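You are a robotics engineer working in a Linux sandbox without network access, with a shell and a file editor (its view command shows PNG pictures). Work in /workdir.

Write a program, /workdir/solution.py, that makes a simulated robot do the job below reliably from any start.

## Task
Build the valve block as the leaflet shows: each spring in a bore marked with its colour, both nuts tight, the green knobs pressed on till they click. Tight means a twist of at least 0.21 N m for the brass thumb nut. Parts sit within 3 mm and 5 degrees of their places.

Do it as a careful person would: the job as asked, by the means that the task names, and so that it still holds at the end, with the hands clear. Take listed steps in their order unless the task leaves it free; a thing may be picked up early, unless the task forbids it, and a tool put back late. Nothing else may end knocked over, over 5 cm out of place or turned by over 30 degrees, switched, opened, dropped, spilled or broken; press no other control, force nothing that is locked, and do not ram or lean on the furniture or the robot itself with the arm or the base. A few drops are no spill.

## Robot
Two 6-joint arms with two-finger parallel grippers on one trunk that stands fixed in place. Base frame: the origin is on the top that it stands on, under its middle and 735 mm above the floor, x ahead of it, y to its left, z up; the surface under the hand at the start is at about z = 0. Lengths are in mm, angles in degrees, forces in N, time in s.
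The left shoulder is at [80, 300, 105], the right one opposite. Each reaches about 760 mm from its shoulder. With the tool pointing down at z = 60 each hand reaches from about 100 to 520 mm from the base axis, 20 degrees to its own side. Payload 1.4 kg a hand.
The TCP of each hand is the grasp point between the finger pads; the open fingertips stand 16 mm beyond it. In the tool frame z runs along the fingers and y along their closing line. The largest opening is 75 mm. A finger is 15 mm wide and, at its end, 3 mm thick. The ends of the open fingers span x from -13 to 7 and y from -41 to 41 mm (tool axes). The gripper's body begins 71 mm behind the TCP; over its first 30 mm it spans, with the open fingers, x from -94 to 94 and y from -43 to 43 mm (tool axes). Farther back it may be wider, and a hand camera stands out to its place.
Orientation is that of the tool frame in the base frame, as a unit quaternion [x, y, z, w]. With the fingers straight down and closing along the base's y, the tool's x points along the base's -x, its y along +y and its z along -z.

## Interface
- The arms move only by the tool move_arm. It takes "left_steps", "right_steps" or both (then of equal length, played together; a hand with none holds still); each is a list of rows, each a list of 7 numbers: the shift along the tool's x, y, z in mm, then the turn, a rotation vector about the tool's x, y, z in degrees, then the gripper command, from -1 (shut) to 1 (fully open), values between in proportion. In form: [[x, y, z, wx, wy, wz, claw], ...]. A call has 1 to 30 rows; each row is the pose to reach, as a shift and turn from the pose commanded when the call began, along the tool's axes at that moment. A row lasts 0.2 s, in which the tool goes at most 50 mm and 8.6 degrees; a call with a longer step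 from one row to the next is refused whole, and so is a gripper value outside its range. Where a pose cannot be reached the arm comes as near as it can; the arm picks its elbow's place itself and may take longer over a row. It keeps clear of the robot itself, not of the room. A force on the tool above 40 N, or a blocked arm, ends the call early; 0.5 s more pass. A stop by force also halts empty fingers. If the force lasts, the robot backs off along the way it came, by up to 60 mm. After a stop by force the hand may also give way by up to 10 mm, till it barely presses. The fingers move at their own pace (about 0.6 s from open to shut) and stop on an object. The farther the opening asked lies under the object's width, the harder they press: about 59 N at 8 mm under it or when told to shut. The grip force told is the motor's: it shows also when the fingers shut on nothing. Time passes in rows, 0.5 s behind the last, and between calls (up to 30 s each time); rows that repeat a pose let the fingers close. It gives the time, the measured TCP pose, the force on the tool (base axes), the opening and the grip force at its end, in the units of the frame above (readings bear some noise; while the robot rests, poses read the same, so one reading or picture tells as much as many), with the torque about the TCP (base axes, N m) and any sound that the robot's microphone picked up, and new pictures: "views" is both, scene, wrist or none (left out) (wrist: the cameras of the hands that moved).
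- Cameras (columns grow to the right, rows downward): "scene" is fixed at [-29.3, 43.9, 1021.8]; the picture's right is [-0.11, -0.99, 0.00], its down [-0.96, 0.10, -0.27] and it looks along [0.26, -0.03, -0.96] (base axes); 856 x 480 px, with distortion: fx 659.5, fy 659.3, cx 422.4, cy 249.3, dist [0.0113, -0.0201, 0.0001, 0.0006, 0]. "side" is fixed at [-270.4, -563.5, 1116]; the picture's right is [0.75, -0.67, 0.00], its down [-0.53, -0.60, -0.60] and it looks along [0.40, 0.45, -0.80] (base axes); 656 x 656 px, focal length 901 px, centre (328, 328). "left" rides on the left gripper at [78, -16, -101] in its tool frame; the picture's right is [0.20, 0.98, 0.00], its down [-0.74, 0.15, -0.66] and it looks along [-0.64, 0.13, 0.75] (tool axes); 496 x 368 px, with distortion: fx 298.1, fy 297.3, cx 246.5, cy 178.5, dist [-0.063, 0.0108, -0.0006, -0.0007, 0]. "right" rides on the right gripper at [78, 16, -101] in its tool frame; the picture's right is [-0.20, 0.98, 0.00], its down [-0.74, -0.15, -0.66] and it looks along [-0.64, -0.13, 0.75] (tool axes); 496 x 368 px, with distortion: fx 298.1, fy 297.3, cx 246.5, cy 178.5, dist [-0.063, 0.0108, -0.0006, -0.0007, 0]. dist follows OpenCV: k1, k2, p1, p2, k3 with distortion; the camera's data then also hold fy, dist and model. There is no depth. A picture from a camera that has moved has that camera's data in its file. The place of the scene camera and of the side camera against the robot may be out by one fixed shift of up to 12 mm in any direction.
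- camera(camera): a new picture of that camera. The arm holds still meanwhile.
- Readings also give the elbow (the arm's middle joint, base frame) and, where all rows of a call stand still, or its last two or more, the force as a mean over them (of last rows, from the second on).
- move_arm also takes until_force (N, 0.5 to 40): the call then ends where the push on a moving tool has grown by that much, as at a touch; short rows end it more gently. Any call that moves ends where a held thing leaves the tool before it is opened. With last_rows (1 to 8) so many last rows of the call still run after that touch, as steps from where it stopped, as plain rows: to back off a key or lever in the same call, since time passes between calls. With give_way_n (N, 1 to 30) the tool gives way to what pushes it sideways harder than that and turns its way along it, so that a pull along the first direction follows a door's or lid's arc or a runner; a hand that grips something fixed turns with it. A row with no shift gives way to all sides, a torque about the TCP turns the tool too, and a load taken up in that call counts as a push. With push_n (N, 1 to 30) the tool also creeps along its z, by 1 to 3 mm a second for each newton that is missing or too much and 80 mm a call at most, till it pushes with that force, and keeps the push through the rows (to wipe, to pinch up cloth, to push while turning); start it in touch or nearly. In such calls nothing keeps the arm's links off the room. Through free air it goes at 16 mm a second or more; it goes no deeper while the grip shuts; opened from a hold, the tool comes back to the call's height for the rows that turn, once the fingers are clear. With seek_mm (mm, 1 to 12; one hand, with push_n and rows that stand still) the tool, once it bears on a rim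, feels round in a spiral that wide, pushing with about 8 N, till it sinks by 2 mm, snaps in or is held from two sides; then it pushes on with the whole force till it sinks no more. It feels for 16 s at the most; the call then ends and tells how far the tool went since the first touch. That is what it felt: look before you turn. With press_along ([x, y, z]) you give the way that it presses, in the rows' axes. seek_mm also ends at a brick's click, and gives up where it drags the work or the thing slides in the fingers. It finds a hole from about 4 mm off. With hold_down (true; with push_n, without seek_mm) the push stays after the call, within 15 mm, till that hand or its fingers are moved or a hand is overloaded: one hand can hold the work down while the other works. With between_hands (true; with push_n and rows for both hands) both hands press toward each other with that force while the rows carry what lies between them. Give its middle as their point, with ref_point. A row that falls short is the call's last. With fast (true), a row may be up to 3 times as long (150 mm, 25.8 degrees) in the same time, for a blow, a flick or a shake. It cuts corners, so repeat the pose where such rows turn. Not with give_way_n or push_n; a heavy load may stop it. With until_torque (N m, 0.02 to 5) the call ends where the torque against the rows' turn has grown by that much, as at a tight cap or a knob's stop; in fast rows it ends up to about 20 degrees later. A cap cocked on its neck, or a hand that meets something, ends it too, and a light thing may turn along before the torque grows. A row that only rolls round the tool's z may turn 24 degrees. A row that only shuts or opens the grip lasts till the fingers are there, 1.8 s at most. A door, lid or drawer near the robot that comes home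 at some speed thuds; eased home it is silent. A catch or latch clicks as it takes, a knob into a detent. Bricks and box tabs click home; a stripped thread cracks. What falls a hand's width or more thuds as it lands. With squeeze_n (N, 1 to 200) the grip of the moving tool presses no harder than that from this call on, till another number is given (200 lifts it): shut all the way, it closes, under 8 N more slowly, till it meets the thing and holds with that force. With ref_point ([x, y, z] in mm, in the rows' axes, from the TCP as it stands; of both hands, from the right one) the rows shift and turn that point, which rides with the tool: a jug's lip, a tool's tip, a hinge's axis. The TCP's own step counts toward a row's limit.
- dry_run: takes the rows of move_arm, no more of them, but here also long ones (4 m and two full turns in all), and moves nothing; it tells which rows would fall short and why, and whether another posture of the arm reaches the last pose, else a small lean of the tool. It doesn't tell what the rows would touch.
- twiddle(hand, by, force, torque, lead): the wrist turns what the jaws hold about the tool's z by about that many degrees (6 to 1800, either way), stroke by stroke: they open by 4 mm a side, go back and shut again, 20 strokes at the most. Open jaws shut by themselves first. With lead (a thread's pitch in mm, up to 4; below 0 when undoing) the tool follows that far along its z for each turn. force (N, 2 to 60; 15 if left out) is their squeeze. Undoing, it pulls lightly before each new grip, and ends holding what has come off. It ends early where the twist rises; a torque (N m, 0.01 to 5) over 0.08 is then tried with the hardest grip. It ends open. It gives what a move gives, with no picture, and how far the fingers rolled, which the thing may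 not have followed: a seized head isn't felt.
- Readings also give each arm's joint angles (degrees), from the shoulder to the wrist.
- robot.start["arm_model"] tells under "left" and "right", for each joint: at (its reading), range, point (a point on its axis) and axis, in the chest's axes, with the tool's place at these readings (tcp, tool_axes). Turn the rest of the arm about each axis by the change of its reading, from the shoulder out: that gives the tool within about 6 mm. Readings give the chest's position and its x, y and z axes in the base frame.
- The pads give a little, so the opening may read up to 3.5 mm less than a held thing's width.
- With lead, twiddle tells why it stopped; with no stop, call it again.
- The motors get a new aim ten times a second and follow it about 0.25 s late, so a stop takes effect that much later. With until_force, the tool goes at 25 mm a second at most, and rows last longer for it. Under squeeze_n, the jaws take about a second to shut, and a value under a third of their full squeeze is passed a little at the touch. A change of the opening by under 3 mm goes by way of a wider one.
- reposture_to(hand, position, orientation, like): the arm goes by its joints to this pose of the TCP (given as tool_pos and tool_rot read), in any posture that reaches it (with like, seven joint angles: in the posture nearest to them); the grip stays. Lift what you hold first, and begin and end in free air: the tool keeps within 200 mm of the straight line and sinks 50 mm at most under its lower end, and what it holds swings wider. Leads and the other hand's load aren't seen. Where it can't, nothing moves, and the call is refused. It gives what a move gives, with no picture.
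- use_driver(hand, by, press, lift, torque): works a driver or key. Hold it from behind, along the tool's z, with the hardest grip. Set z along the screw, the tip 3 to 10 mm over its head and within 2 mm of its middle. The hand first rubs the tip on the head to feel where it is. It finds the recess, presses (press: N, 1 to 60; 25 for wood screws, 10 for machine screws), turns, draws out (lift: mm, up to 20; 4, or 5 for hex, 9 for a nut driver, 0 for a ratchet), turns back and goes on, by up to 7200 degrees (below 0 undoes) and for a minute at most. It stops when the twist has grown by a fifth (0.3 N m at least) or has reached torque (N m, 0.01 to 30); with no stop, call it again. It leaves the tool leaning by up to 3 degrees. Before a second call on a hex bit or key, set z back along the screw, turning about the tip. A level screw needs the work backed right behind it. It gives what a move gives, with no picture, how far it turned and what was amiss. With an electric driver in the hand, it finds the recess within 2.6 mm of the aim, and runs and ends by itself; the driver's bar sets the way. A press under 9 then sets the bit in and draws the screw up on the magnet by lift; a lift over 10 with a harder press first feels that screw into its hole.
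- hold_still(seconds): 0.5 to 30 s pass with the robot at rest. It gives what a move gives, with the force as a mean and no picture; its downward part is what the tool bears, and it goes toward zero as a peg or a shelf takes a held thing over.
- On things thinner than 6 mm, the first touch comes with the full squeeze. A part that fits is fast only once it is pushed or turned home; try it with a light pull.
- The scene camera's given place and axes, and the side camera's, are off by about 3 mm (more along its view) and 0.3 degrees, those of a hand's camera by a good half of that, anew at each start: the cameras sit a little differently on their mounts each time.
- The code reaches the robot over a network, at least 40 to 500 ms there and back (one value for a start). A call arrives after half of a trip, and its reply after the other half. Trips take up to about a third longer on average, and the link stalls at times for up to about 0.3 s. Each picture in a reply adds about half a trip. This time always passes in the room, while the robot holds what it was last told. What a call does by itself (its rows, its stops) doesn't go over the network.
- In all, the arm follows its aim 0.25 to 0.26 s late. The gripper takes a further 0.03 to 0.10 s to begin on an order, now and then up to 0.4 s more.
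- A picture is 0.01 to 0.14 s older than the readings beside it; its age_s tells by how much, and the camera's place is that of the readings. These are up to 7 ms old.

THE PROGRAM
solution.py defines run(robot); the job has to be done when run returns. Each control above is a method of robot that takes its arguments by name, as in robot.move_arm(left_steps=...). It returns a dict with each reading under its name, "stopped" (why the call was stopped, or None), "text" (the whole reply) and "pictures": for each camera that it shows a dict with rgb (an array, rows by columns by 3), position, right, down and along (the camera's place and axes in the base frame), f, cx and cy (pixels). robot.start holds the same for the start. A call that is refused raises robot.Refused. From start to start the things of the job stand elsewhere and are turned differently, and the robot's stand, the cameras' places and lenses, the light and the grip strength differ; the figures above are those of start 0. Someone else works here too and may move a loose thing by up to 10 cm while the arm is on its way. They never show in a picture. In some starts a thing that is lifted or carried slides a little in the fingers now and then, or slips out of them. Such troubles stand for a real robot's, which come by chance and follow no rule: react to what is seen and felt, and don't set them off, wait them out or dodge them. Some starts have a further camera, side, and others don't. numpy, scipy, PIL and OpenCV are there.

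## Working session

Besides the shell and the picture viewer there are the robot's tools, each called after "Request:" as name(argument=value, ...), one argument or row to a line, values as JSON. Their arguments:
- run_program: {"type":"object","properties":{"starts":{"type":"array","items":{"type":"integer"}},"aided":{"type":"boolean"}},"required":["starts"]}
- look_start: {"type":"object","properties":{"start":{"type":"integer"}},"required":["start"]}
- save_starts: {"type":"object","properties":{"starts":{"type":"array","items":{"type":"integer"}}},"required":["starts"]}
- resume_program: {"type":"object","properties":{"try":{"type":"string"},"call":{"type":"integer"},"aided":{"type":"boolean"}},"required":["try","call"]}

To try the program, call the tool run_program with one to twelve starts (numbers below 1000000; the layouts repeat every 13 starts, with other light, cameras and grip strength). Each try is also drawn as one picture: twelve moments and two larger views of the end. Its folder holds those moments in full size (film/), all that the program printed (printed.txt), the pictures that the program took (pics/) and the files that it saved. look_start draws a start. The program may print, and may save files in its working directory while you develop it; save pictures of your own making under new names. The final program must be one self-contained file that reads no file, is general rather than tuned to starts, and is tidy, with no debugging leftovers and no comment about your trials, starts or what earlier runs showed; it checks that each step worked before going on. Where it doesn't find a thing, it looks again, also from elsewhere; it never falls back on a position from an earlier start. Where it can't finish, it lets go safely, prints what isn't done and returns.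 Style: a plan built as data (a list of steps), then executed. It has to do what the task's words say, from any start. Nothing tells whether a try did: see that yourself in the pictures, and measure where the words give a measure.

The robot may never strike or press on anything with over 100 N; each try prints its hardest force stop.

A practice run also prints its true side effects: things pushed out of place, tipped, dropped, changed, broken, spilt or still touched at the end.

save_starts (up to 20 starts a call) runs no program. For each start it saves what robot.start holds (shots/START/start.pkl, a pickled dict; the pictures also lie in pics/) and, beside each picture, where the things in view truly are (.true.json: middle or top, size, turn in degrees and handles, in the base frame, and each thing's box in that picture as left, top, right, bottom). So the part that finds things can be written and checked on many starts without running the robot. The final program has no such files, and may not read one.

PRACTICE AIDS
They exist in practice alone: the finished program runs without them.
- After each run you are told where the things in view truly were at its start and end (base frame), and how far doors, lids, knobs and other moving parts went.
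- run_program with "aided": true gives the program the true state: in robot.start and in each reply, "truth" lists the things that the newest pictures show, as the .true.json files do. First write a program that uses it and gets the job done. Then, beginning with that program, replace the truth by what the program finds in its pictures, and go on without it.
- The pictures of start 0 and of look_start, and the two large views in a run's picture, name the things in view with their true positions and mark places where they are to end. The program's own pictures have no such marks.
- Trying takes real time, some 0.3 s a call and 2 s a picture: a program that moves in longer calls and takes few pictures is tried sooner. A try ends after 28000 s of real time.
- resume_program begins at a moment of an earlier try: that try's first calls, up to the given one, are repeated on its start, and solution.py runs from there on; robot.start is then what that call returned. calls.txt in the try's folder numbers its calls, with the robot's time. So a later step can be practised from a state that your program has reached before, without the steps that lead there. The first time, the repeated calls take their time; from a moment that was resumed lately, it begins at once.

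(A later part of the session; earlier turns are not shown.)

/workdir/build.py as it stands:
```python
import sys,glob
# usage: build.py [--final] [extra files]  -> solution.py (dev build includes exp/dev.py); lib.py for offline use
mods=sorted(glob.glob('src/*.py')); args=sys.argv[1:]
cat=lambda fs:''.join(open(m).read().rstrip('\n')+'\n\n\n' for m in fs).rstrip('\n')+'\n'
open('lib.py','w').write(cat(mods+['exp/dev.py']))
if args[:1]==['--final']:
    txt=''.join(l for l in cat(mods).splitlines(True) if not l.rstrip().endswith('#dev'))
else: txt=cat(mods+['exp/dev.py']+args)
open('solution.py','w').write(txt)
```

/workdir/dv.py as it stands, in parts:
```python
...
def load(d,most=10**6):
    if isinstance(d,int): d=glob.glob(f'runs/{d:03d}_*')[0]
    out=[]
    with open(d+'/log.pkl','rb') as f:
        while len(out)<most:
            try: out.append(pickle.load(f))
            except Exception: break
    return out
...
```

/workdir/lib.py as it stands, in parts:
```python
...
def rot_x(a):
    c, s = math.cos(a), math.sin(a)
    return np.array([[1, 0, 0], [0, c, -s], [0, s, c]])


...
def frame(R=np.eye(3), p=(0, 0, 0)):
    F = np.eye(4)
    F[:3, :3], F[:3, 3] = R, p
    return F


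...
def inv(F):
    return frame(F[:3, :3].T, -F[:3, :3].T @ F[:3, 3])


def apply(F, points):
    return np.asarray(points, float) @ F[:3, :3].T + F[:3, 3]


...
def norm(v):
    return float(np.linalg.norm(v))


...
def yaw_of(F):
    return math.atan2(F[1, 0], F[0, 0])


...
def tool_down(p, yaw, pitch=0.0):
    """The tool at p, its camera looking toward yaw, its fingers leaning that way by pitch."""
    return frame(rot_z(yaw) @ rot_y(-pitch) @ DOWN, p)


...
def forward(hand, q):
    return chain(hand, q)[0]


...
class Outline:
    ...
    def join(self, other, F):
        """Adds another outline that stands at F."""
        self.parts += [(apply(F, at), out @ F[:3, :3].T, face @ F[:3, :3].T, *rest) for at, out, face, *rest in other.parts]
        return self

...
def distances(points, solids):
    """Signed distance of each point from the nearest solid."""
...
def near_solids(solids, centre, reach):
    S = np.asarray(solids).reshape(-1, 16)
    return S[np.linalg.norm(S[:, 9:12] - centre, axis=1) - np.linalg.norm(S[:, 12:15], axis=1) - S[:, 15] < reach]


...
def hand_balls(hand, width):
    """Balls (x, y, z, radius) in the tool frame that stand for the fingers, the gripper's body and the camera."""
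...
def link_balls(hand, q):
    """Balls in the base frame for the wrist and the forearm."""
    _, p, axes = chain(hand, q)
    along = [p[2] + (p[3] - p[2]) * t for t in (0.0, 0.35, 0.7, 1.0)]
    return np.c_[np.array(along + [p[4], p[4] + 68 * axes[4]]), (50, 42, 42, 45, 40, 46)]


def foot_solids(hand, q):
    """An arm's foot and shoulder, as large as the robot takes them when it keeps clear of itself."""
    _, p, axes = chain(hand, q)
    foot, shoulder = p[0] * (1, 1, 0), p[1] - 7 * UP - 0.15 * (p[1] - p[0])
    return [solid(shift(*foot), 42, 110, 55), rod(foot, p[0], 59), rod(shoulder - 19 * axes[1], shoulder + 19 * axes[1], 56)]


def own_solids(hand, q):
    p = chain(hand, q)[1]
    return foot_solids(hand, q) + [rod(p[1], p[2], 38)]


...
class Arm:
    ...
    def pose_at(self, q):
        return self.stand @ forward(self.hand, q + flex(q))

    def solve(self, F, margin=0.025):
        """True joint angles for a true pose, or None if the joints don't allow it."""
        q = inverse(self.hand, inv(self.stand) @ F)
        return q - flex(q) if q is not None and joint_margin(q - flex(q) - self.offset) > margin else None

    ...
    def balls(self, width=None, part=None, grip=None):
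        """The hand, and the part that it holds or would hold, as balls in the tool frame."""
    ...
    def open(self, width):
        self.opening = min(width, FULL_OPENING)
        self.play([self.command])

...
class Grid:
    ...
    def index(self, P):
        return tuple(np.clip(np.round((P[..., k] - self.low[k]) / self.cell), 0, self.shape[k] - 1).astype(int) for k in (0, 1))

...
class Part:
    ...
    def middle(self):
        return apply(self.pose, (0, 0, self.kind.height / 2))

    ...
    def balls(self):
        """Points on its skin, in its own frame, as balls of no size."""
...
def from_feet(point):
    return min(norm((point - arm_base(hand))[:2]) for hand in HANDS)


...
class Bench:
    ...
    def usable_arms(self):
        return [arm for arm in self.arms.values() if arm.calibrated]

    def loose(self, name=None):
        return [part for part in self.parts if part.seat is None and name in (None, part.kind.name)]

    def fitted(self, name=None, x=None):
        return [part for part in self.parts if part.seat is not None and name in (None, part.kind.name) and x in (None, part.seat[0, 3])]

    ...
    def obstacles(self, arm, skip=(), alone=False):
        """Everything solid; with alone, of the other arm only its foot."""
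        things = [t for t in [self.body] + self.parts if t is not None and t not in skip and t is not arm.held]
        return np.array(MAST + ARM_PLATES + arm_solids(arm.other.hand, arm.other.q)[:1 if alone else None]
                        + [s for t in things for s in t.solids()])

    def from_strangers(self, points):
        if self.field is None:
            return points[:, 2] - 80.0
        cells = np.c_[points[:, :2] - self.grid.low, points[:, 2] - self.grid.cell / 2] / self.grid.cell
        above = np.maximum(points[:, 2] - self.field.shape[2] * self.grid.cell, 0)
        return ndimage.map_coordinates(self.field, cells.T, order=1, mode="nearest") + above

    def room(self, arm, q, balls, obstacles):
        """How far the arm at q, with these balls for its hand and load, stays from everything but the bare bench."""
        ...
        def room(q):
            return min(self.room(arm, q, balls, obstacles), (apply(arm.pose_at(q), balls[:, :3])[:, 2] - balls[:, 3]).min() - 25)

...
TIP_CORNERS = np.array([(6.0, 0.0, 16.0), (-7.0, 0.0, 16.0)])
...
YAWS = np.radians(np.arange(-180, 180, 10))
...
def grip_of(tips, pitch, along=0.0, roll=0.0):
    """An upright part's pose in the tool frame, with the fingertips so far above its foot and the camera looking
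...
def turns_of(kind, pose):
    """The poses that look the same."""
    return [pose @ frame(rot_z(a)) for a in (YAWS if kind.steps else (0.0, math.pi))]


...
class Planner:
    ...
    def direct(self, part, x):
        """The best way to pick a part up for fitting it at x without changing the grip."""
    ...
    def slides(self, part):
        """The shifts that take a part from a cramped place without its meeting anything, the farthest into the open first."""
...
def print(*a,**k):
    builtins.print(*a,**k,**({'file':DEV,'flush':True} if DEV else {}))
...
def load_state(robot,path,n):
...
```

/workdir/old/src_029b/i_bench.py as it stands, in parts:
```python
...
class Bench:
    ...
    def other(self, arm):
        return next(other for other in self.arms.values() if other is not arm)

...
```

```bash
cd /workdir && cat src/j_survey.py src/c_space.py
```

```text
# ---------------------------------------------------------------- looking round

# Postures of the left arm in degrees, without its first joint; the right arm's are their mirror images.
WIDE, OUTWARD, INWARD = (-2, 0, 82, -35, 105), (-8, 2, 84, 0, 0), (-20, 10, 84, 15, 105)
TUCKED, TUCKED_BACK = (-34, 26, 82, -36, 105), (-34, 26, 82, 36, -105)
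SURE = 0.7
PARKED = (100, (-5, 8, 80, 0, 0))
ROUND = ([(turn, WIDE) for turn in (100, 70, 40, 10, -20, -45, -68)] + [(turn, OUTWARD) for turn in (-50, -15, 20, 55)]
         + [(turn, INWARD) for turn in (110, 55, 0, -55)] + [(turn, TUCKED) for turn in (-78, -45, -10, 30, 70, 115)]
         + [(turn, TUCKED_BACK) for turn in (15, 50, 85)])


def posture(arm, turn, rest):
    s = SIDE[arm.hand]
    return np.radians(np.array([turn, *rest]) * (s, 1, 1, 1, s, s)) + arm.offset


class Scout:
    """Finds the body and the parts with the hands' cameras, and calibrates the arms on them."""

    def __init__(self, bench):
        self.bench, self.arms = bench, bench.arms
        self.views, self.sightings, self.ruled_out = [], [], []

    def go(self, arm, goal, look=False):
        if goal is None:
            raise Trouble("the %s arm cannot reach its goal" % arm.hand)
        if np.abs(arm.other.q - posture(arm.other, *PARKED))[:3].max() > 0.35:
            self.park(arm.other)
        return arm.follow(self.bench.way(arm, goal), look=look)

    def park(self, arm):
        arm.follow(self.bench.way(arm, posture(arm, *PARKED)))

    def stand_back(self):
        """From the starting pose, up and round to the side."""
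        for arm in self.arms.values():
            arm.opening = 2.0
            arm.follow(arm.sweep(np.r_[arm.q[0], posture(arm, *PARKED)[1:]]) + arm.sweep(posture(arm, *PARKED), np.r_[arm.q[0], posture(arm, *PARKED)[1:]]))

    def look_round(self, turned=0.0):
        """Each hand in turn passes high over its half of the bench."""
        self.views = []
        for arm in self.arms.values():
            arm.opening = 2.0
            self.views += [arm.follow(arm.sweep(posture(arm, min(turn + turned, 115), rest)), look=True) for turn, rest in ROUND]
            arm.follow(arm.sweep(posture(arm, *PARKED)))

    def survey(self):
        self.stand_back()
        for turned in (0.0, 12.0, 6.0):
            self.look_round(turned)
            if sum(map(self.note_body, self.views)):
                break
        else:
            raise Trouble("the valve body is nowhere to be seen")
        self.adjust()
        self.take_stock()
        for arm in self.arms.values():
            self.study_body(arm)
            self.adjust()
        self.take_stock()

    def survey_again(self, turned):
        """Looks round anew, also for parts that have fallen over."""
        bench = self.bench
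        standing = [part for part in bench.loose() if not part.moved and part.upright]
        for arm in self.arms.values():
            self.park(arm)
        self.look_round(turned)
        self.take_stock()
        for kind in KINDS.values():
            if kind.steps and self.misses(kind):
                for part in self.spot(kind, self.trusted_views(), Grid(*BENCH, 3.0), 10):
                    rivals = [other for other in bench.loose() if other.kind.steps and distances(other.middle[None], part.solids())[0] < 5]
                    if all(other.score < part.score for other in rivals):
                        bench.parts = [other for other in bench.parts if other not in rivals] + [part]
        for part in bench.loose():
            part.moved = not (part.upright and any(p.kind is part.kind and norm(p.middle - part.middle) < 6 for p in standing))
        bench.chart()

    def misses(self, kind):
        return sum(part.kind is kind and part.score > SURE for part in self.bench.parts) < kind.count

    def note_body(self, view):
        """Searches a picture for the body, without help from earlier ones."""
        found = search_body(view)
        if found:
            fit, colours = found
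            if self.bench.body is None:
                self.bench.body = Body(frame(rot_z(yaw_of(fit.pose)), (*fit.pose[:2, 3], BODY_HEIGHT)), colours)
            if fit.pose[:3, 0] @ self.bench.body.pose[:3, 0] < 0:
                fit.pose = fit.pose @ frame(rot_z(math.pi))
            self.sightings.append(Sighting(view, self.bench.body, fit))
            view.arm.calibrated = True
        return bool(found)

    def trusted_views(self):
        return [view for view in self.views if view.arm.calibrated]

    def adjust(self):
        """Calibrates, fits the body anew in every picture that shows enough of it, and calibrates again."""
        body = self.bench.body
        calibrate(self.arms, self.sightings)
        views = self.trusted_views()
        self.sightings = [s for s in self.sightings if s.thing is not body]
        for view in views:
            replace_view(view)
            fit = fit_outline(view, body_outline(body.colours), body.pose, (8, 8, 8, 0.03, 0.03, 0.03))
            if fit.count > 50 and fit.share > 0.6:
                self.sightings.append(Sighting(view, body, fit))
        calibrate(self.arms, self.sightings)
        for view in self.views:
            replace_view(view)

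    def take_stock(self):
        """Lists the loose parts anew and charts the bench."""
        bench, views = self.bench, self.trusted_views()
        bench.map_surfaces(views)
        bench.parts = bench.fitted()
        for kind in KINDS.values():
            bench.parts += self.find_round(kind, views) if kind.steps else self.find_plate(kind, views)
        bench.chart()

    def find_round(self, kind, views):
        bench, found = self.bench, []
        for rest in kind.rests:
            for score, x, y in search(views, Grid(*BENCH, 2.0), rest + kind.height, kind.look, kind.radius):
                borne = bench.share_round(bench.cork if rest else bench.bare, x, y, kind.radius + 10) > 0.3
                apart = distances(np.array([(x, y, 25.0)]), bench.body.solids())[0] > kind.radius - 3
                apart &= all(norm(other.pose[:2, 3] - (x, y)) > 21 for other in found)
                if score > 0.35 and borne and apart and bench.share_round(bench.bare, x, y, 110) > 0.15:
                    found.append(self.doubted(Part(kind, shift(x, y, rest), score * (1.0 if rest == kind.rests[0] else 0.4))))
        return found

    def doubted(self, part):
        """The part, less sure for each close look that has found none there."""
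        part.score *= 0.4 ** sum(other.kind is part.kind and norm((other.middle - part.middle)[:2]) < 12 for other in self.ruled_out)
        return part

    def likely_places(self, kind, views, grid, known):
        """Where the pictures agree on a small patch of a kind's tint, on the bench or on what stands there; best first."""
        bench, places = self.bench, []
        cells = bench.grid.index(grid.points(0.0))
        wood, cork = (cv2.dilate(surface.astype(np.uint8), disc(20, bench.grid.cell))[cells] > 0 for surface in (bench.bare, bench.cork))
        for rest in (0.0, 10.0, RACK_HEIGHT, 30.0, BODY_HEIGHT + 2, BODY_HEIGHT + 14):
            total, count = mosaic(views, grid, rest + kind.radius, *kind.tint)
            near, far = (cv2.GaussianBlur(total / (count + 0.5), (0, 0), size * kind.radius / grid.cell) for size in (0.6, 2.5))
            share, some = np.zeros(grid.shape, np.float32), np.nonzero(near - far > 0.1)
            apart = distances(grid.points(rest + kind.radius)[some], known)
            borne = (wood[some] & (rest <= 10)) | (cork[some] & (rest <= RACK_HEIGHT)) | (apart < kind.radius + 8)
            share[some] = (near - far)[some] * borne * (apart > 0.6 * kind.radius)
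            places += [(score, np.array([x, y, rest + kind.radius])) for score, x, y in peaks(share, grid, 20.0, 0.1)]
        places = [place for _, place in sorted(places, key=lambda p: -p[0])]
        return [place for k, place in enumerate(places) if all(norm((place - better)[:2]) > 18 for better in places[:k])]

    def spot(self, kind, views, grid, most, again=None):
        """Parts of a kind in any attitude, other than those known for sure; again is one to find anew."""
        sure = [part for part in self.bench.parts if part is not again and part.score > SURE]
        known, found = MAST + ARM_PLATES + [s for thing in [self.bench.body] + sure for s in thing.solids()], []
        places = [apply(again.pose, (0, 0, kind.steps[0][0] / 2))] if again else []
        for place in (places + self.likely_places(kind, views, grid, known))[:most]:
            near = sorted((v for v in views if v.sees(v.project(place))), key=lambda v: norm(v.pose[:3, 3] - place))[:5]
            part = fit_round(kind, near, place, [again.pose] if again else []) if near else None
            if part and part.score > 0.55 and distances(part.middle[None], known)[0] > 2:
                found.append(self.doubted(part))
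        return [part for k, part in enumerate(found) if all(norm(part.middle - other.middle) > 12 for other in found[:k])]

    def find_plate(self, kind, views):
        if self.bench.fitted(kind.name):
            return []
        grid = Grid(*BENCH, 4.0)
        total, count = mosaic(views, grid, 16.0, kind.look)
        cells = grid.points(25.0)
        likely = cv2.dilate(self.bench.bare.astype(np.uint8), disc(45, self.bench.grid.cell))[self.bench.grid.index(cells)]
        total[distances(cells.reshape(-1, 3), self.bench.body.solids()).reshape(grid.shape) < 5] = 0
        for _, x, y, yaw in search_plate(total / (count + 1e-3), grid, likely):
            place = np.array([x, y, 10.0])
            near = sorted((v for v in views if v.sees(v.project(place))), key=lambda v: norm(v.pose[:3, 3] - place))[:6]
            fit = fit_plate(kind, near, frame(rot_z(yaw), place)) if near else None
            if fit and fit.share > 0.45:
                return [Part(kind, fit.pose)]
        return []

    def close_looks(self, target, count=2, pitches=(0, 15, 30)):
        """Pictures of a place from nearby, with a clear sight and from sides as far apart as can be had."""
        arms, choice = sorted(self.bench.usable_arms(), key=lambda arm: norm(arm_base(arm.hand) - target)), []
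        for reaches, pitches, margin in (((220, 300), pitches, 25.0), ((220, 400), np.arange(-30, 46, 15), 12.0)):
            for (arm, handy), (reach, near) in itertools.product(zip(arms, (1.0, 0.6)), zip(reaches, (1.0, 0.75))):
                arm.opening = 2.0
                choice += [(arm, q, handy * near * np.clip(clear / 22, 0.2, 1))
                           for q, clear in self.bench.viewpoints(arm, target, reach, pitches, margin)]
            if len(choice) >= count:
                break
        if not choice:
            raise Trouble("no hand can look at that place")
        sides = unit(np.array([(arm.pose_at(q) @ arm.mount)[:3, 3] - target for arm, q, _ in choice]))
        merits = np.array([merit for _, _, merit in choice])
        chosen = [int(np.argmax(merits * (1 + 0.3 * np.linalg.norm(sides - merits @ sides / merits.sum(), axis=1))))]
        while len(chosen) < count:
            chosen.append(int(np.argmax(merits * np.linalg.norm(sides[:, None] - sides[chosen], axis=2).min(1).clip(0, 1))))
        return [self.go(*choice[k][:2], look=True) for k in sorted(chosen, key=lambda k: arms.index(choice[k][0]))]

    def examine(self, part, within=20.0):
        """Finds how a part lies from close by."""
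        kind, at, views = part.kind, part.middle[:2], self.close_looks(part.middle, 3)
        if kind.steps:
            found = self.spot(kind, views, Grid(at - within - 50, at + within + 50, 2.0), 4, part)
        else:
            fit = fit_plate(kind, views, part.pose)
            found = [Part(kind, fit.pose, fit.share)] * (fit.share > 0.45)
        found = [other for other in found if norm(other.middle[:2] - at) < within]
        print("  examine", kind.name, part.middle, [(round(p.score, 2), p.middle, p.pose[:3, 2], round(np.degrees(yaw_of(p.pose)))) for p in found], "call", self.arms["left"].robot.n)  #dev
        if not found:
            self.ruled_out.append(part)
            raise Trouble("the %s is not where it was" % kind.name)
        part.pose, part.moved = max(found, key=lambda other: other.score - norm(other.middle[:2] - at) / 300).pose, False

    def study_body(self, arm, count=6):
        """Close looks at the body from postures as unlike each other as can be had."""
        target = self.bench.body.pose[:3, 3]
        for reach in (210, 300, 400, 480):
            choice = [q for q, _ in self.bench.viewpoints(arm, target, reach, (0, 15, 30), 40.0, 55.0)]
            if len(choice) >= 3:
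                break
        chosen = []
        while choice and len(chosen) < count:
            apart = [min([norm((q - p) * (2, 2, 2, 2, 2, 1)) for p in chosen] or [abs(q[5])]) for q in choice]
            chosen.append(choice.pop(int(np.argmax(apart))))
        for q in sorted(chosen, key=lambda q: -q[5] * SIDE[arm.hand]):
            self.views.append(self.go(arm, q, look=True))
            self.note_body(self.views[-1])
# ---------------------------------------------------------------- room to move

def solid(F, hx, hy, hz, round_by=0.0):
    """A box about F with half sizes hx, hy, hz, grown in its x-y plane by round_by (so also a cylinder)."""
    return np.r_[F[:3, :3].ravel(), F[:3, 3], hx, hy, hz, round_by]


def rod(a, b, radius):
    a, b = np.asarray(a, float), np.asarray(b, float)
    return solid(frame(axes_along(b - a), (a + b) / 2), 0, 0, norm(b - a) / 2, radius)


def axes_along(z):
    z = unit(np.asarray(z, float))
    x = unit(np.cross((0.0, 1.0, 0.0) if abs(z[1]) < 0.9 else (1.0, 0.0, 0.0), z))
    return np.array([x, np.cross(z, x), z]).T


def distances(points, solids):
    """Signed distance of each point from the nearest solid."""
    if not len(solids):
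        return np.full(len(points), 1e3)
    S = np.asarray(solids)
    local = np.abs((points[None] - S[:, None, 9:12]) @ S[:, :9].reshape(-1, 3, 3)) - S[:, None, 12:15]
    x, y, z = local[..., 0], local[..., 1], local[..., 2]
    flat = np.hypot(np.maximum(x, 0), np.maximum(y, 0)) + np.minimum(np.maximum(x, y), 0) - S[:, 15:]
    return (np.hypot(np.maximum(flat, 0), np.maximum(z, 0)) + np.minimum(np.maximum(flat, z), 0)).min(0)


def near_solids(solids, centre, reach):
    S = np.asarray(solids).reshape(-1, 16)
    return S[np.linalg.norm(S[:, 9:12] - centre, axis=1) - np.linalg.norm(S[:, 12:15], axis=1) - S[:, 15] < reach]


FULL_OPENING = 75.0
# A finger's cross sections in the tool frame: z, front x, back x, thickness.
FINGER = np.array([(16, 6, -7, 3), (9, 7, -13, 4), (0, 7, -19, 5), (-11, 7, -25, 6.8), (-20, 7, -30, 10.5),
                   (-31, 7, -36, 15), (-42, 8, -44, 19.5), (-53, 8, -60, 24), (-62, 9, -94, 24)], float)
FINGER_POINTS = np.array([(x, y, z) for z, front, back, thick in FINGER for y in (0.0, thick)
                          for x in np.linspace(front, back, int((front - back) / 9) + 2)])
HAND_BODY = np.array([(x, y, -81, 10) for x in np.linspace(2, -84, 6) for y in np.linspace(-34, 34, 5)], float)
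MAST = [rod((0, 0, 0), (0, 0, 100), 58), rod((0, -4, 100), (-220, -8, 700), 30)]


def hand_balls(hand, width):
    """Balls (x, y, z, radius) in the tool frame that stand for the fingers, the gripper's body and the camera."""
    one = FINGER_POINTS + (0, width / 2, 0)
    points = np.vstack([one, one * (1, -1, 1)])
    y = -16 * SIDE[hand]
    return np.vstack([np.c_[points, np.zeros(len(points))], HAND_BODY,
                      [(86, y, -110, 19), (50, y / 2, -112, 9), (-44, 0, -110, 36), (-80, 0, -92, 20)]])


def clears_bench(tool, balls):
    """Whether the fingertips stay just above the bench, and the rest of the hand well above it."""
    return (apply(tool, balls[:, :3])[:, 2] - balls[:, 3] - 6 * (balls[:, 2] < -40)).min() > 0.4


def link_balls(hand, q):
    """Balls in the base frame for the wrist and the forearm."""
    _, p, axes = chain(hand, q)
    along = [p[2] + (p[3] - p[2]) * t for t in (0.0, 0.35, 0.7, 1.0)]
    return np.c_[np.array(along + [p[4], p[4] + 68 * axes[4]]), (50, 42, 42, 45, 40, 46)]


def foot_solids(hand, q):
    """An arm's foot and shoulder, as large as the robot takes them when it keeps clear of itself."""
    _, p, axes = chain(hand, q)
    foot, shoulder = p[0] * (1, 1, 0), p[1] - 7 * UP - 0.15 * (p[1] - p[0])
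    return [solid(shift(*foot), 42, 110, 55), rod(foot, p[0], 59), rod(shoulder - 19 * axes[1], shoulder + 19 * axes[1], 56)]


def own_solids(hand, q):
    p = chain(hand, q)[1]
    return foot_solids(hand, q) + [rod(p[1], p[2], 38)]


def arm_solids(hand, q):
    """An arm with the wide berth that the other one gives it; its foot comes first."""
    F, p, axes = chain(hand, q)
    return [rod(p[0] * (1, 1, 0), p[0] + 35 * UP, 52), rod(p[1], p[2] + 40 * unit(p[2] - p[1]), 75), rod(p[2], p[3], 80),
            rod(p[3], p[4] + 80 * axes[4], 75), solid(F @ shift(0, 0, -80), 120, 85, 120)]


def gripper_mask(view, mount, width, margin=4, behind=-45.0):
    """1 where the hand's camera looks past its own gripper, of whose fingers all counts from x = behind on."""
    mask = np.zeros(view.raw.shape[:2], np.uint8)
    to_camera = inv(mount)
    pieces = [[(x, y, z) for x in (11, -60) for y in (-46, 46) for z in (-61, -100)]]
    for s in (1, -1):
        for a, b in zip(FINGER[:-1], FINGER[1:]):
            pieces.append([(x, s * (width / 2 + y), z) for z, front, back, thick in (a, b)
                           for x in (front, max(back + 3, behind)) for y in (0, thick - 0.5)])
    for piece in pieces:
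        uv = view.pixels(apply(to_camera, piece))
        cv2.fillConvexPoly(mask, cv2.convexHull(np.round(uv).astype(np.int32)), 1)
    return 1.0 - cv2.dilate(mask, cv2.getStructuringElement(cv2.MORPH_ELLIPSE, (2 * margin + 1,) * 2)).astype(np.float32)


def finger_outline(width, eye):
    """The open fingers' silhouette in the tool frame, as seen from eye."""
    outline = Outline()
    edges = (((6.5, 2.55, 14), (7, 5.7, -6), 10, 1), ((7, 6.55, -12), (7, 20.7, -46), 16, 1), ((-13, -0.15, 8), (-42, 0.15, -40), 20, -1))
    for s in (1, -1):
        for a, b, n, way in edges:
            a, b = ((np.array(p) + (0, width / 2, 0)) * (1, s, 1) for p in (a, b))
            out = unit(np.cross(b - a, eye - a))
            face = unit(np.cross(out, b - a))
            outline.line(a, b, out * np.sign(out[1] * s * way), n, "light", 1, face * np.sign(face @ (eye - a)))
        outline.add((6, s * (width / 2 + 1.2), 15.2), UP, "light", 1, np.array([1.0, 0.0, 0.0]), 5.0)
    return outline
```

```bash
cd /workdir && python3 build.py && cat > t34.py <<'E'
from dv import *
import pickle,sys
for s in (66,70,74,76,77):
    path='runs/029_start%d/states.pkl'%s
    S=pickle.load(open(path,'rb'))
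    st=[x for x in S if x['to_do'] and x['to_do'][0][1]=='nut']
    if not st: st=S[-1:]
    job=load_state(None,path,st[0]['n']); b=job.bench
    print('start',s,'states',[(x['n'],x['to_do'][0][1] if x['to_do'] else None) for x in S][-8:])
    for part in b.loose():
        if from_feet(part.middle)<130 and part.score>.6:
            print(part.kind.name,part.middle,from_feet(part.middle))
            ways=job.planner.slides(part)
            print(' ways',[w.round()[:2].tolist() for w in ways[:5]],len(ways))
            top=apply(part.pose,(0,0,part.kind.height))
            for arm in b.usable_arms():
                obs=near_solids(b.obstacles(arm,[part],alone=True),top,500); balls=hand_balls(arm.hand,0.)
                for roll in (0,10,20,30):
                    row=[]
                    for pitch in (-45,-35,-25,-16,0,16,25,35,45):
                        best=(-99,0)
                        for sg in (1,-1):
                          for yaw in YAWS:
                            R=tool_down(top,yaw,np.radians(pitch))[:3,:3]@rot_x(sg*np.radians(roll))
                            corner=np.average(TIP_CORNERS,0,np.exp(-TIP_CORNERS@R[2]))
                            tool=frame(R,top-R@corner)
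                            q=arm.solve(tool,.04)
                            if q is not None:
                                r=b.room(arm,q,balls,obs)
                                if r>best[0]: best=(r,np.degrees(yaw))
                        row.append('%4.0f@%4.0f'%best)
                    if any(not r.startswith(' -99') for r in row): print(' ',arm.hand,'roll',roll,' '.join(row))
E
python3 t34.py
```

```text
start 66 states [(262, 'cover'), (290, 'nut'), (433, 'nut'), (569, 'knob'), (652, 'knob'), (668, 'knob'), (684, 'knob'), (789, None)]
knob [  70.  -418.     7.5] 118.4229707446997
 ways [[-33.0, -44.0], [-21.0, -51.0], [-7.0, -55.0], [7.0, -55.0], [21.0, -51.0]] 36
  right roll 0   -3@ -10    1@ -20   -0@ -30   -1@ -20   -3@   0   -3@   0   -4@   0   -9@ -10  -14@-140
  right roll 10   -1@-180    4@ -10    4@ -10    4@ -10    3@   0    3@   0    2@   0   -3@ -10  -13@-130
  right roll 20   -1@-180    3@   0    6@   0    6@   0    5@   0    4@ -10    3@-170    1@ -10  -10@-140
  right roll 30   -1@-180    2@  20    6@  10    6@  10    5@   0    4@-140    4@-150    4@-160   -8@-130
start 70 states [(149, 'spool'), (162, 'spool'), (172, 'spool'), (184, 'spool'), (198, 'gasket'), (223, 'cover'), (249, 'nut'), (403, 'nut')]
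nut [ 140. -316.    8.] 81.58431221748455
 ways [[29.0, -69.0], [46.0, -60.0], [33.0, -44.0], [10.0, -74.0], [21.0, -51.0]] 25
  left roll 0  -99@   0  -99@   0  -99@   0  -99@   0  -99@   0  -99@   0  -99@   0  -29@ -80   -6@-120
  left roll 10   -1@  30  -20@  30  -99@   0  -99@   0  -99@   0  -99@   0  -99@   0  -21@-120   -1@-110
  left roll 20   -1@  20  -23@  20   -6@  20   -4@  20  -99@   0  -99@   0  -99@   0  -16@ -70   -0@ -90
  left roll 30   -1@  10  -16@  20   -5@  20   -5@  10  -23@ -10   -1@ -30   -5@ -50   -2@ -70   -2@ -70
  right roll 0   -2@ -50   -2@ -60   -1@ -60   -6@ -50  -14@ -40  -24@ -40  -25@  50  -26@ -60  -99@   0
  right roll 10   -1@-170   -0@ -50    0@ -70   -0@ -50   -7@ -30  -17@  90  -15@-110  -23@ -40  -99@   0
  right roll 20   -1@-180    1@-100    0@ -80    0@ -70   -2@  80   -1@  80   -1@-110   -9@ -80  -99@   0
  right roll 30   -1@-180    2@-100    2@-100    2@  10    2@-120   -1@ -70   -1@  70   -2@ -70  -24@ -30
start 74 states [(267, 'cover'), (288, 'nut'), (432, 'nut'), (577, 'knob'), (595, 'knob'), (610, 'knob'), (626, 'knob'), (640, None)]
knob [ 126.  -248.     7.5] 84.02380615040002
 ways [[33.0, 44.0], [21.0, 51.0], [29.0, 69.0], [10.0, 74.0], [44.0, 33.0]] 28
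  left roll 0   -2@  30    9@  30    9@  30  -29@ 160  -99@   0  -99@   0  -16@-120   -4@-140   10@-150
  left roll 10   -1@  20   10@  20    9@  20    3@  10  -17@  10  -13@ -40   -3@ -70    0@ -90   10@-160
  left roll 20   -1@   0   10@  20    9@  20    8@ -10    2@ -20    6@ -60   10@ -80   11@ -90   12@ -90
  left roll 30   -1@ -10    3@   0    9@ -10    8@ -10   13@ -20   16@ -50   16@ -50   16@ -60   14@ -80
  right roll 0   -0@ -40    7@ -10    7@   0    2@  10  -10@  20  -23@  30  -23@ -30  -26@   0  -99@   0
  right roll 10   -1@-150    7@  10    7@ -10    6@  20   -5@  30  -14@ -60  -12@ 140  -22@  10  -99@   0
  right roll 20   -1@-160    6@ 100    9@ -40    8@ -30    1@ -50    2@ -60    3@ -50   -5@ 110  -27@  60
  right roll 30   -1@-170    6@ -80   12@ -60   12@ -60   15@ -50   18@ -50   16@ -50   11@ 110  -27@  50
knob [ 178.  -272.     7.5] 121.27654348636426
 ways [[10.0, -74.0], [-10.0, 74.0], [13.0, -32.0], [21.0, -51.0], [29.0, -69.0]] 40
  left roll 0   -2@  40    9@  40  -99@   0  -99@   0  -99@   0  -99@   0  -99@   0   14@ -80   16@ -80
  left roll 10   -1@  30    8@  30   23@  30    9@  30  -99@   0  -99@   0   15@ -50   24@ -70   25@ -70
  left roll 20   -1@  20    9@  30   23@  30   11@  10   -7@   0   18@ -30   35@ -60   32@ -60   33@ -60
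  left roll 30   -1@   0    2@  20   18@  30   18@   0   23@ -20   31@ -40   34@ -40   31@ -50   30@ -50
  right roll 0   -1@ 100   14@ -70   29@ -40   31@ -30   18@ -20    5@ -80    5@ -80   -4@  90  -12@ -40
  right roll 10   -1@-170   18@ -90   28@ -70   32@ -50   25@ -10   22@ -80   21@ 110   15@  90   -5@  70
  right roll 20   -1@-180   11@ -50   28@ -90   36@ -80   36@ -80   36@ 110   36@ 100   24@  80   13@  70
  right roll 30   -1@-180    3@ -40   20@-120   34@-100   32@-110   32@  90   34@  80   23@  70   19@  60
start 76 states [(248, 'cover'), (268, 'nut'), (404, 'nut'), (558, 'knob'), (643, 'knob'), (658, 'knob'), (675, 'knob'), (690, None)]
nut [ 148. -300.    8.] 88.0
 ways [[55.0, 7.0], [74.0, 10.0], [51.0, 21.0], [44.0, 33.0], [33.0, 44.0]] 48
  left roll 0   -2@  40  -99@   0  -99@   0  -99@   0  -99@   0  -99@   0  -99@   0   -7@-110    8@-130
  left roll 10   -1@  30    9@  30  -48@ 160  -99@   0  -99@   0  -99@   0  -99@   0    9@ -90   15@-100
  left roll 20   -1@  20    4@  30    9@  20    2@  20  -19@  20  -99@   0    9@ -50   23@ -80   24@ -90
  left roll 30   -1@   0   -2@  20   11@   0   -4@   0   -7@ -10   24@ -40   24@ -60   24@ -70   24@ -80
  right roll 0    4@  80    5@  70    7@ -40    4@ -40   -9@ -30  -21@ -20  -21@  90  -19@  40  -99@   0
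  right roll 10   -1@-170   11@  80   13@ -40   12@ -30   -1@ -20   -6@ 100   -5@-100  -17@ -70  -24@ -40
  right roll 20   -1@-180   13@ -20   19@  70   16@  50    7@  90   10@ 100   11@  90    0@ -70  -22@ -30
  right roll 30   -1@-180   13@ -20   19@ 100   22@  90   23@  90   24@  90   24@  90   17@ -70  -12@ -40
start 77 states [(219, 'cover'), (240, 'nut'), (381, 'nut'), (521, 'knob'), (535, 'knob'), (547, 'knob'), (564, 'knob'), (585, None)]
nut [122. 376.   8.] 98.08159868191383
 ways [[51.0, 21.0], [46.0, 60.0], [55.0, 7.0], [44.0, 33.0], [55.0, -7.0]] 38
  left roll 0    5@  70    4@  70    1@  70   -0@   0   -0@  80  -12@ -50  -11@ -50  -14@ 130  -21@ 100
  left roll 10   -1@-150    5@  80    6@  70    7@  70    6@  70    2@ -40   -0@ -30   -0@ -30  -16@   0
  left roll 20   -1@-160    4@ 100    5@  90    7@  70    7@  60    6@ -60    3@ -50   -2@ -10   -5@ 100
  left roll 30   -1@-170    3@ 110    4@ 110    4@ 110    7@  60    7@  60    5@  80    4@  90   -7@  90
knob [180.  294.    7.5] 120.14990636700472
 ways [[7.0, -55.0], [10.0, -74.0], [-10.0, -74.0], [21.0, -51.0], [5.0, -35.0]] 53
  left roll 0   19@-100   30@ -90   29@ -80   26@ -70   18@ -60   14@ -90   14@ 100   14@  90   -2@  70
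  left roll 10   -1@-170   31@-100   30@ -60   26@-100   24@ -90   25@ -80   24@  90   25@  90   17@  70
  left roll 20   -1@-180   28@-110   28@-120   22@-120   17@-130   13@  30   18@ -50   23@  60   25@  70
  left roll 30   -1@-180   18@-130   27@-130   22@-130   22@-140   17@  20   17@  30   16@  50   24@  50
```

```bash
cd /workdir && cat > t35.py <<'E'
from dv import *
import pickle,sys
def comps(b,arm,q,balls,obstacles):
    F, links = arm.pose_at(q), link_balls(arm.hand, q)
    P = np.vstack([apply(F, balls[:, :3]), apply(arm.stand, links[:, :3])])
    radius = np.r_[balls[:, 3], links[:, 3]]
    d=distances(P,obstacles)-radius; s=b.from_strangers(P)-radius
    read=q-arm.offset; solids = own_solids(arm.hand, read) + foot_solids(arm.other.hand, arm.other.read)
    Q=apply(forward(arm.hand, read), balls[:, :3])
    o=[(distances(Q,[x])-balls[:,3]) for x in solids]; k=int(np.argmin([x.min() for x in o]))
    return 'obs %.0f %s strange %.0f %s own[%d] %.0f ball %s barred %s'%(d.min(),P[d.argmin()].round(),s.min(),P[s.argmin()].round(),k,o[k].min(),balls[o[k].argmin()],[round(60*norm(read-x)-4) for x in arm.barred])
for s,n in ((70,403),(66,684)):
    job=load_state(None,'runs/029_start%d/states.pkl'%s,n); b=job.bench
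    print([(p.kind.name,p.middle.round().tolist(),round(p.score,2)) for p in b.loose()])
    for a in b.arms.values(): print(a.hand,np.degrees(a.offset),a.stand[:3,3],a.barred)
    for part in b.loose():
        if from_feet(part.middle)<130 and part.score>.6:
            top=apply(part.pose,(0,0,part.kind.height)); arm=b.arms['right']
            obs=near_solids(b.obstacles(arm,[part],alone=True),top,500); balls=hand_balls(arm.hand,0.)
            for roll in (0,10,20,30):
                for pitch in (-25,-16,0,16):
                    best=(-99,0,None)
                    for sg in (1,-1):
                          for yaw in YAWS:
                            R=tool_down(top,yaw,np.radians(pitch))[:3,:3]@rot_x(sg*np.radians(roll))
                            corner=np.average(TIP_CORNERS,0,np.exp(-TIP_CORNERS@R[2]))
                            tool=frame(R,top-R@corner)
                            q=arm.solve(tool,.04)
                            if q is not None:
                                r=b.room(arm,q,balls,obs)
                                if r>best[0]: best=(r,np.degrees(yaw),q)
                    if best[2] is not None: print(roll,pitch,'%.0f@%.0f'%best[:2],comps(b,arm,best[2],balls,obs))
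    h=b.height; g=b.grid
    i0,j0=g.index(np.array([0,-520,0.])); i1,j1=g.index(np.array([300,-200,0.]))
    im=np.clip(h[i0:i1,j0:j1]*4,0,255).astype(np.uint8)[::-1,::-1]
    cv2.imwrite('v/h%d.png'%s,cv2.resize(im,None,fx=8,fy=8,interpolation=cv2.INTER_NEAREST))
E
python3 t35.py; ls runs/029_start70/pics | head -5;  ls runs/029_start70/
```

```text
[('liner', [216.0, -764.0, 22.0], 0.61), ('liner', [216.0, -704.0, 22.0], 0.37), ('spool', [414.0, -714.0, 32.0], 0.24), ('spool', [158.0, -308.0, 32.0], 0.2), ('spool', [412.0, -276.0, 32.0], 0.16), ('nut', [140.0, -316.0, 8.0], 0.79), ('nut', [316.0, -388.0, 8.0], 0.4), ('knob', [404.0, -474.0, 8.0], 0.98), ('knob', [446.0, -336.0, 8.0], 0.98), ('knob', [344.0, -600.0, 8.0], 0.97), ('knob', [202.0, -224.0, 8.0], 0.96)]
left [-0.14  0.44 -0.3   1.61  0.42 -2.77] [ 7.08 -3.59 -3.93] []
right [-1.01  0.44 -0.4   2.41  2.62 -3.93] [10.13 -5.94 -7.11] []
0 -25 -1@-60 obs 4 [ 157. -315.   64.] strange 35 [ 217. -401.   50.] own[1] 1 ball [ 6. -3. 16.  0.] barred []
0 -16 -6@-50 obs 1 [ 157. -313.   63.] strange 49 [ 226. -381.   67.] own[3] -4 ball [  86.   16. -110.   19.] barred []
0 0 -14@-40 obs 0 [ 157. -311.   63.] strange 76 [ 227. -358.   94.] own[2] -12 ball [  2. -17. -81.  10.] barred []
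0 16 -24@-40 obs 4 [ 154. -314.   56.] strange 90 [-128. -280.  250.] own[2] -22 ball [  2.   0. -81.  10.] barred []
10 -25 0@-70 obs 1 [ 156. -312.   52.] strange 31 [ 212. -406.   45.] own[1] 2 ball [ 6. -3. 16.  0.] barred []
10 -16 -0@-50 obs -0 [ 155. -308.   50.] strange 43 [ 235. -372.   62.] own[2] 2 ball [  8. -24. -53.   0.] barred []
10 0 -7@-30 obs -0 [ 161. -309.   50.] strange 72 [ 240. -331.   89.] own[2] -5 ball [  2. -17. -81.  10.] barred []
10 16 -17@90 obs -0 [ 157. -305.   54.] strange 92 [ 190. -337.  103.] own[2] -15 ball [-32.4  34.  -81.   10. ] barred []
20 -25 0@-80 obs 0 [ 155. -310.   43.] strange 27 [ 222. -407.   56.] own[1] 4 ball [ 6. -3. 16.  0.] barred []
20 -16 0@-70 obs 0 [ 155. -310.   62.] strange 37 [ 221. -395.   54.] own[2] 5 ball [  8. -24. -53.   0.] barred []
20 0 -2@80 obs -2 [ 158. -309.   60.] strange 80 [ 204. -330.   96.] own[2] 1 ball [-15.2  34.  -81.   10. ] barred []
20 16 -1@80 obs -0 [ 157. -311.   42.] strange 77 [ 201. -345.   93.] own[2] 1 ball [-15.2  34.  -81.   10. ] barred []
30 -25 2@-100 obs 2 [ 154. -310.   32.] strange 25 [ 200. -426.   44.] own[1] 5 ball [ 6. -3. 16.  0.] barred []
30 -16 2@10 obs 4 [ 157. -317.   28.] strange 26 [ 248. -358.   45.] own[1] 4 ball [ 6.  3. 16.  0.] barred []
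30 0 2@-120 obs 2 [ 150. -313.   20.] strange 63 [ 209. -353.   83.] own[2] 5 ball [-15.2 -34.  -81.   10. ] barred []
30 16 -1@-70 obs -1 [ 156. -307.   48.] strange 71 [ 209. -344.   80.] own[2] 3 ball [  2. -34. -81.  10.] barred []
[('liner', [218.0, -542.0, 22.0], 0.42), ('liner', [292.0, -760.0, 22.0], 0.35), ('liner', [222.0, -672.0, 22.0], 0.35), ('spool', [422.0, -576.0, 32.0], 0.2), ('spool', [424.0, -604.0, 32.0], 0.19), ('spool', [400.0, -620.0, 32.0], 0.17), ('knob', [72.0, -418.0, 8.0], 0.88)]
left [-0.32 -0.1  -0.22 -0.09  0.73  2.18] [-0.88  0.57  0.3 ] []
right [-0.3   0.24 -0.14  1.23  1.71 -1.33] [ 5.9  -4.31 -3.1 ] []
0 -25 -0@-30 obs 17 [  68. -412.   18.] strange 52 [ 201. -526.  139.] own[0] 2 ball [  7.   10.5 -20.    0. ] barred []
0 -16 -1@-20 obs 17 [  67. -413.   17.] strange 86 [ 188. -503.  166.] own[0] 1 ball [  7.   10.5 -20.    0. ] barred []
0 0 -3@0 obs 17 [  78. -415.   15.] strange 90 [ -15. -402.  141.] own[0] -1 ball [-30.   10.5 -20.    0. ] barred []
0 16 -3@0 obs 17 [  72. -415.   15.] strange 55 [ -40. -402.  114.] own[0] -1 ball [ -0.4  10.5 -20.    0. ] barred []
10 -25 4@-10 obs 17 [  73. -415.   15.] strange 46 [ 209. -519.  134.] own[0] 6 ball [ 6.  3. 16.  0.] barred []
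10 -16 4@-10 obs 17 [  73. -415.   15.] strange 77 [ 181. -520.  157.] own[0] 6 ball [  7.   10.5 -20.    0. ] barred []
10 0 3@0 obs 17 [  66. -415.   16.] strange 90 [ -15. -424.  142.] own[0] 5 ball [-30.   10.5 -20.    0. ] barred []
10 16 3@0 obs 17 [  72. -415.   15.] strange 55 [ -40. -424.  115.] own[0] 5 ball [ -7.8  10.5 -20.    0. ] barred []
20 -25 6@0 obs 18 [  72. -415.   16.] strange 31 [ 210. -529.  121.] own[0] 8 ball [-7.  3. 16.  0.] barred []
20 -16 6@0 obs 18 [  73. -415.   16.] strange 61 [ 183. -534.  141.] own[0] 8 ball [-7.  3. 16.  0.] barred []
20 0 5@0 obs 18 [  66. -415.   16.] strange 89 [ -14. -446.  139.] own[0] 7 ball [-7.  3. 16.  0.] barred []
20 16 4@-10 obs 18 [  72. -415.   16.] strange 52 [ -43. -426.  112.] own[0] 6 ball [ 6.  3. 16.  0.] barred []
30 -25 6@10 obs 12 [ 216. -534.  102.] strange 11 [ 216. -534.  102.] own[0] 8 ball [-7.  3. 16.  0.] barred []
30 -16 6@10 obs 18 [  72. -415.   16.] strange 37 [ 193. -543.  120.] own[0] 8 ball [-7.  3. 16.  0.] barred []
30 0 5@0 obs 18 [  66. -415.   16.] strange 86 [ -14. -467.  132.] own[0] 7 ball [-7.  3. 16.  0.] barred []
30 16 4@-140 obs 18 [  71. -416.   16.] strange 91 [ 147. -548.  153.] own[0] 6 ball [ 7. -4.  9.  0.] barred []
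000_left.json
000_left.png
000_right.json
000_right.png
000_scene.json
calls.txt
film
film.png
log.pkl
pics
printed.txt
solution.py
states.pkl
```

```bash
cd /workdir && cat > t35.py <<'E'
from dv import *
import pickle,sys,time
for s,n in ((70,403),(66,684),(74,577),(76,268),(77,240)):
    job=load_state(None,'runs/029_start%d/states.pkl'%s,n); b=job.bench
    print(s,[(p.kind.name,p.middle.round().tolist(),round(p.score,2),bool(b.bare[b.grid.index(p.middle)])) for p in b.loose() if p.score<.7])
    b.parts=[p for p in b.parts if p.seat is not None or len(b.fitted(p.kind.name))<p.kind.count]
    for part in b.loose():
        if from_feet(part.middle)<120 and part.score>.6:
            x=job.to_do[0].x
            print(' ',part.kind.name,part.middle,'direct',job.planner.direct(part,x).merit)
            for rolls in ((0,),(10,-10),(18,-18)):
                best={}
                for arm in b.usable_arms():
                    obs=near_solids(b.obstacles(arm,[part],alone=True),part.middle,500); balls=hand_balls(arm.hand,part.kind.width+9)
                    for pitch in np.radians([-40,-35,-30,-25,-16,-8,0,16,25,35,45,52]):
                      for roll in rolls:
                        for along in (0,-3,3):
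                          grip=grip_of(part.kind.tips,pitch,along,np.radians(roll))
                          for pose in turns_of(part.kind,part.pose):
                            q=arm.solve(pose@inv(grip),.04)
                            if q is not None:
                                r=b.room(arm,q,balls,obs)
                                if r!=-1 and r>best.get(arm.hand,(-99,))[0]: best[arm.hand]=(round(r,1),round(np.degrees(pitch)),roll,along,round(np.degrees(yaw_of(pose))))
                print('   ',rolls,best)
E
python3 t35.py
```

```text
70 [('liner', [216.0, -764.0, 22.0], 0.61, True), ('liner', [216.0, -704.0, 22.0], 0.37, True), ('spool', [414.0, -714.0, 32.0], 0.24, False), ('spool', [158.0, -308.0, 32.0], 0.2, True), ('spool', [412.0, -276.0, 32.0], 0.16, True), ('nut', [316.0, -388.0, 8.0], 0.4, False)]
  nut [ 140. -316.    8.] direct 0.0
    (0,) {'left': (-19.5, 45, 0, -3, -110), 'right': (-3.8, -40, 0, 3, -50)}
    (10, -10) {}
    (18, -18) {}
66 [('liner', [218.0, -542.0, 22.0], 0.42, True), ('liner', [292.0, -760.0, 22.0], 0.35, True), ('liner', [222.0, -672.0, 22.0], 0.35, True), ('spool', [422.0, -576.0, 32.0], 0.2, True), ('spool', [424.0, -604.0, 32.0], 0.19, False), ('spool', [400.0, -620.0, 32.0], 0.17, False)]
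  knob [  72.  -418.     7.5] direct 0.0
    (0,) {'right': (-0.3, -25, 0, 3, -90)}
    (10, -10) {}
    (18, -18) {}
74 [('liner', [218.0, -564.0, 22.0], 0.46, True), ('liner', [214.0, -448.0, 22.0], 0.4, True), ('liner', [218.0, -504.0, 22.0], 0.38, True), ('spool', [406.0, -510.0, 32.0], 0.23, True), ('spool', [116.0, -62.0, 32.0], 0.19, False), ('spool', [418.0, -488.0, 32.0], 0.15, False), ('spool', [192.0, -130.0, 32.0], 0.15, True)]
  knob [ 126.  -248.     7.5] direct 0.19790147233422173
    (0,) {'left': (7.0, -30, 0, 3, 30), 'right': (5.0, -30, 0, 3, 10)}
    (10, -10) {}
    (18, -18) {}
76 [('liner', [214.0, -420.0, 22.0], 0.36, True), ('liner', [214.0, -362.0, 22.0], 0.35, True), ('spool', [408.0, -418.0, 32.0], 0.23, False), ('spool', [382.0, -428.0, 32.0], 0.17, False), ('spool', [62.0, -82.0, 32.0], 0.16, True), ('spool', [424.0, -388.0, 32.0], 0.15, False), ('nut', [148.0, -300.0, 8.0], 0.66, False)]
  nut [ 148. -300.    8.] direct 0.3106776261395819
    (0,) {'left': (0.0, 45, 0, -3, -130), 'right': (8.9, -30, 0, 3, -40)}
    (10, -10) {}
    (18, -18) {}
77 [('liner', [214.0, -166.0, 22.0], 0.57, True), ('spool', [108.0, 386.0, 32.0], 0.19, True), ('spool', [368.0, -118.0, 32.0], 0.16, True), ('spool', [330.0, 266.0, 32.0], 0.16, False)]
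  nut [122. 376.   8.] direct 0.12859712356931607
    (0,) {'left': (7.5, -40, 0, 3, 70)}
    (10, -10) {}
    (18, -18) {}
```

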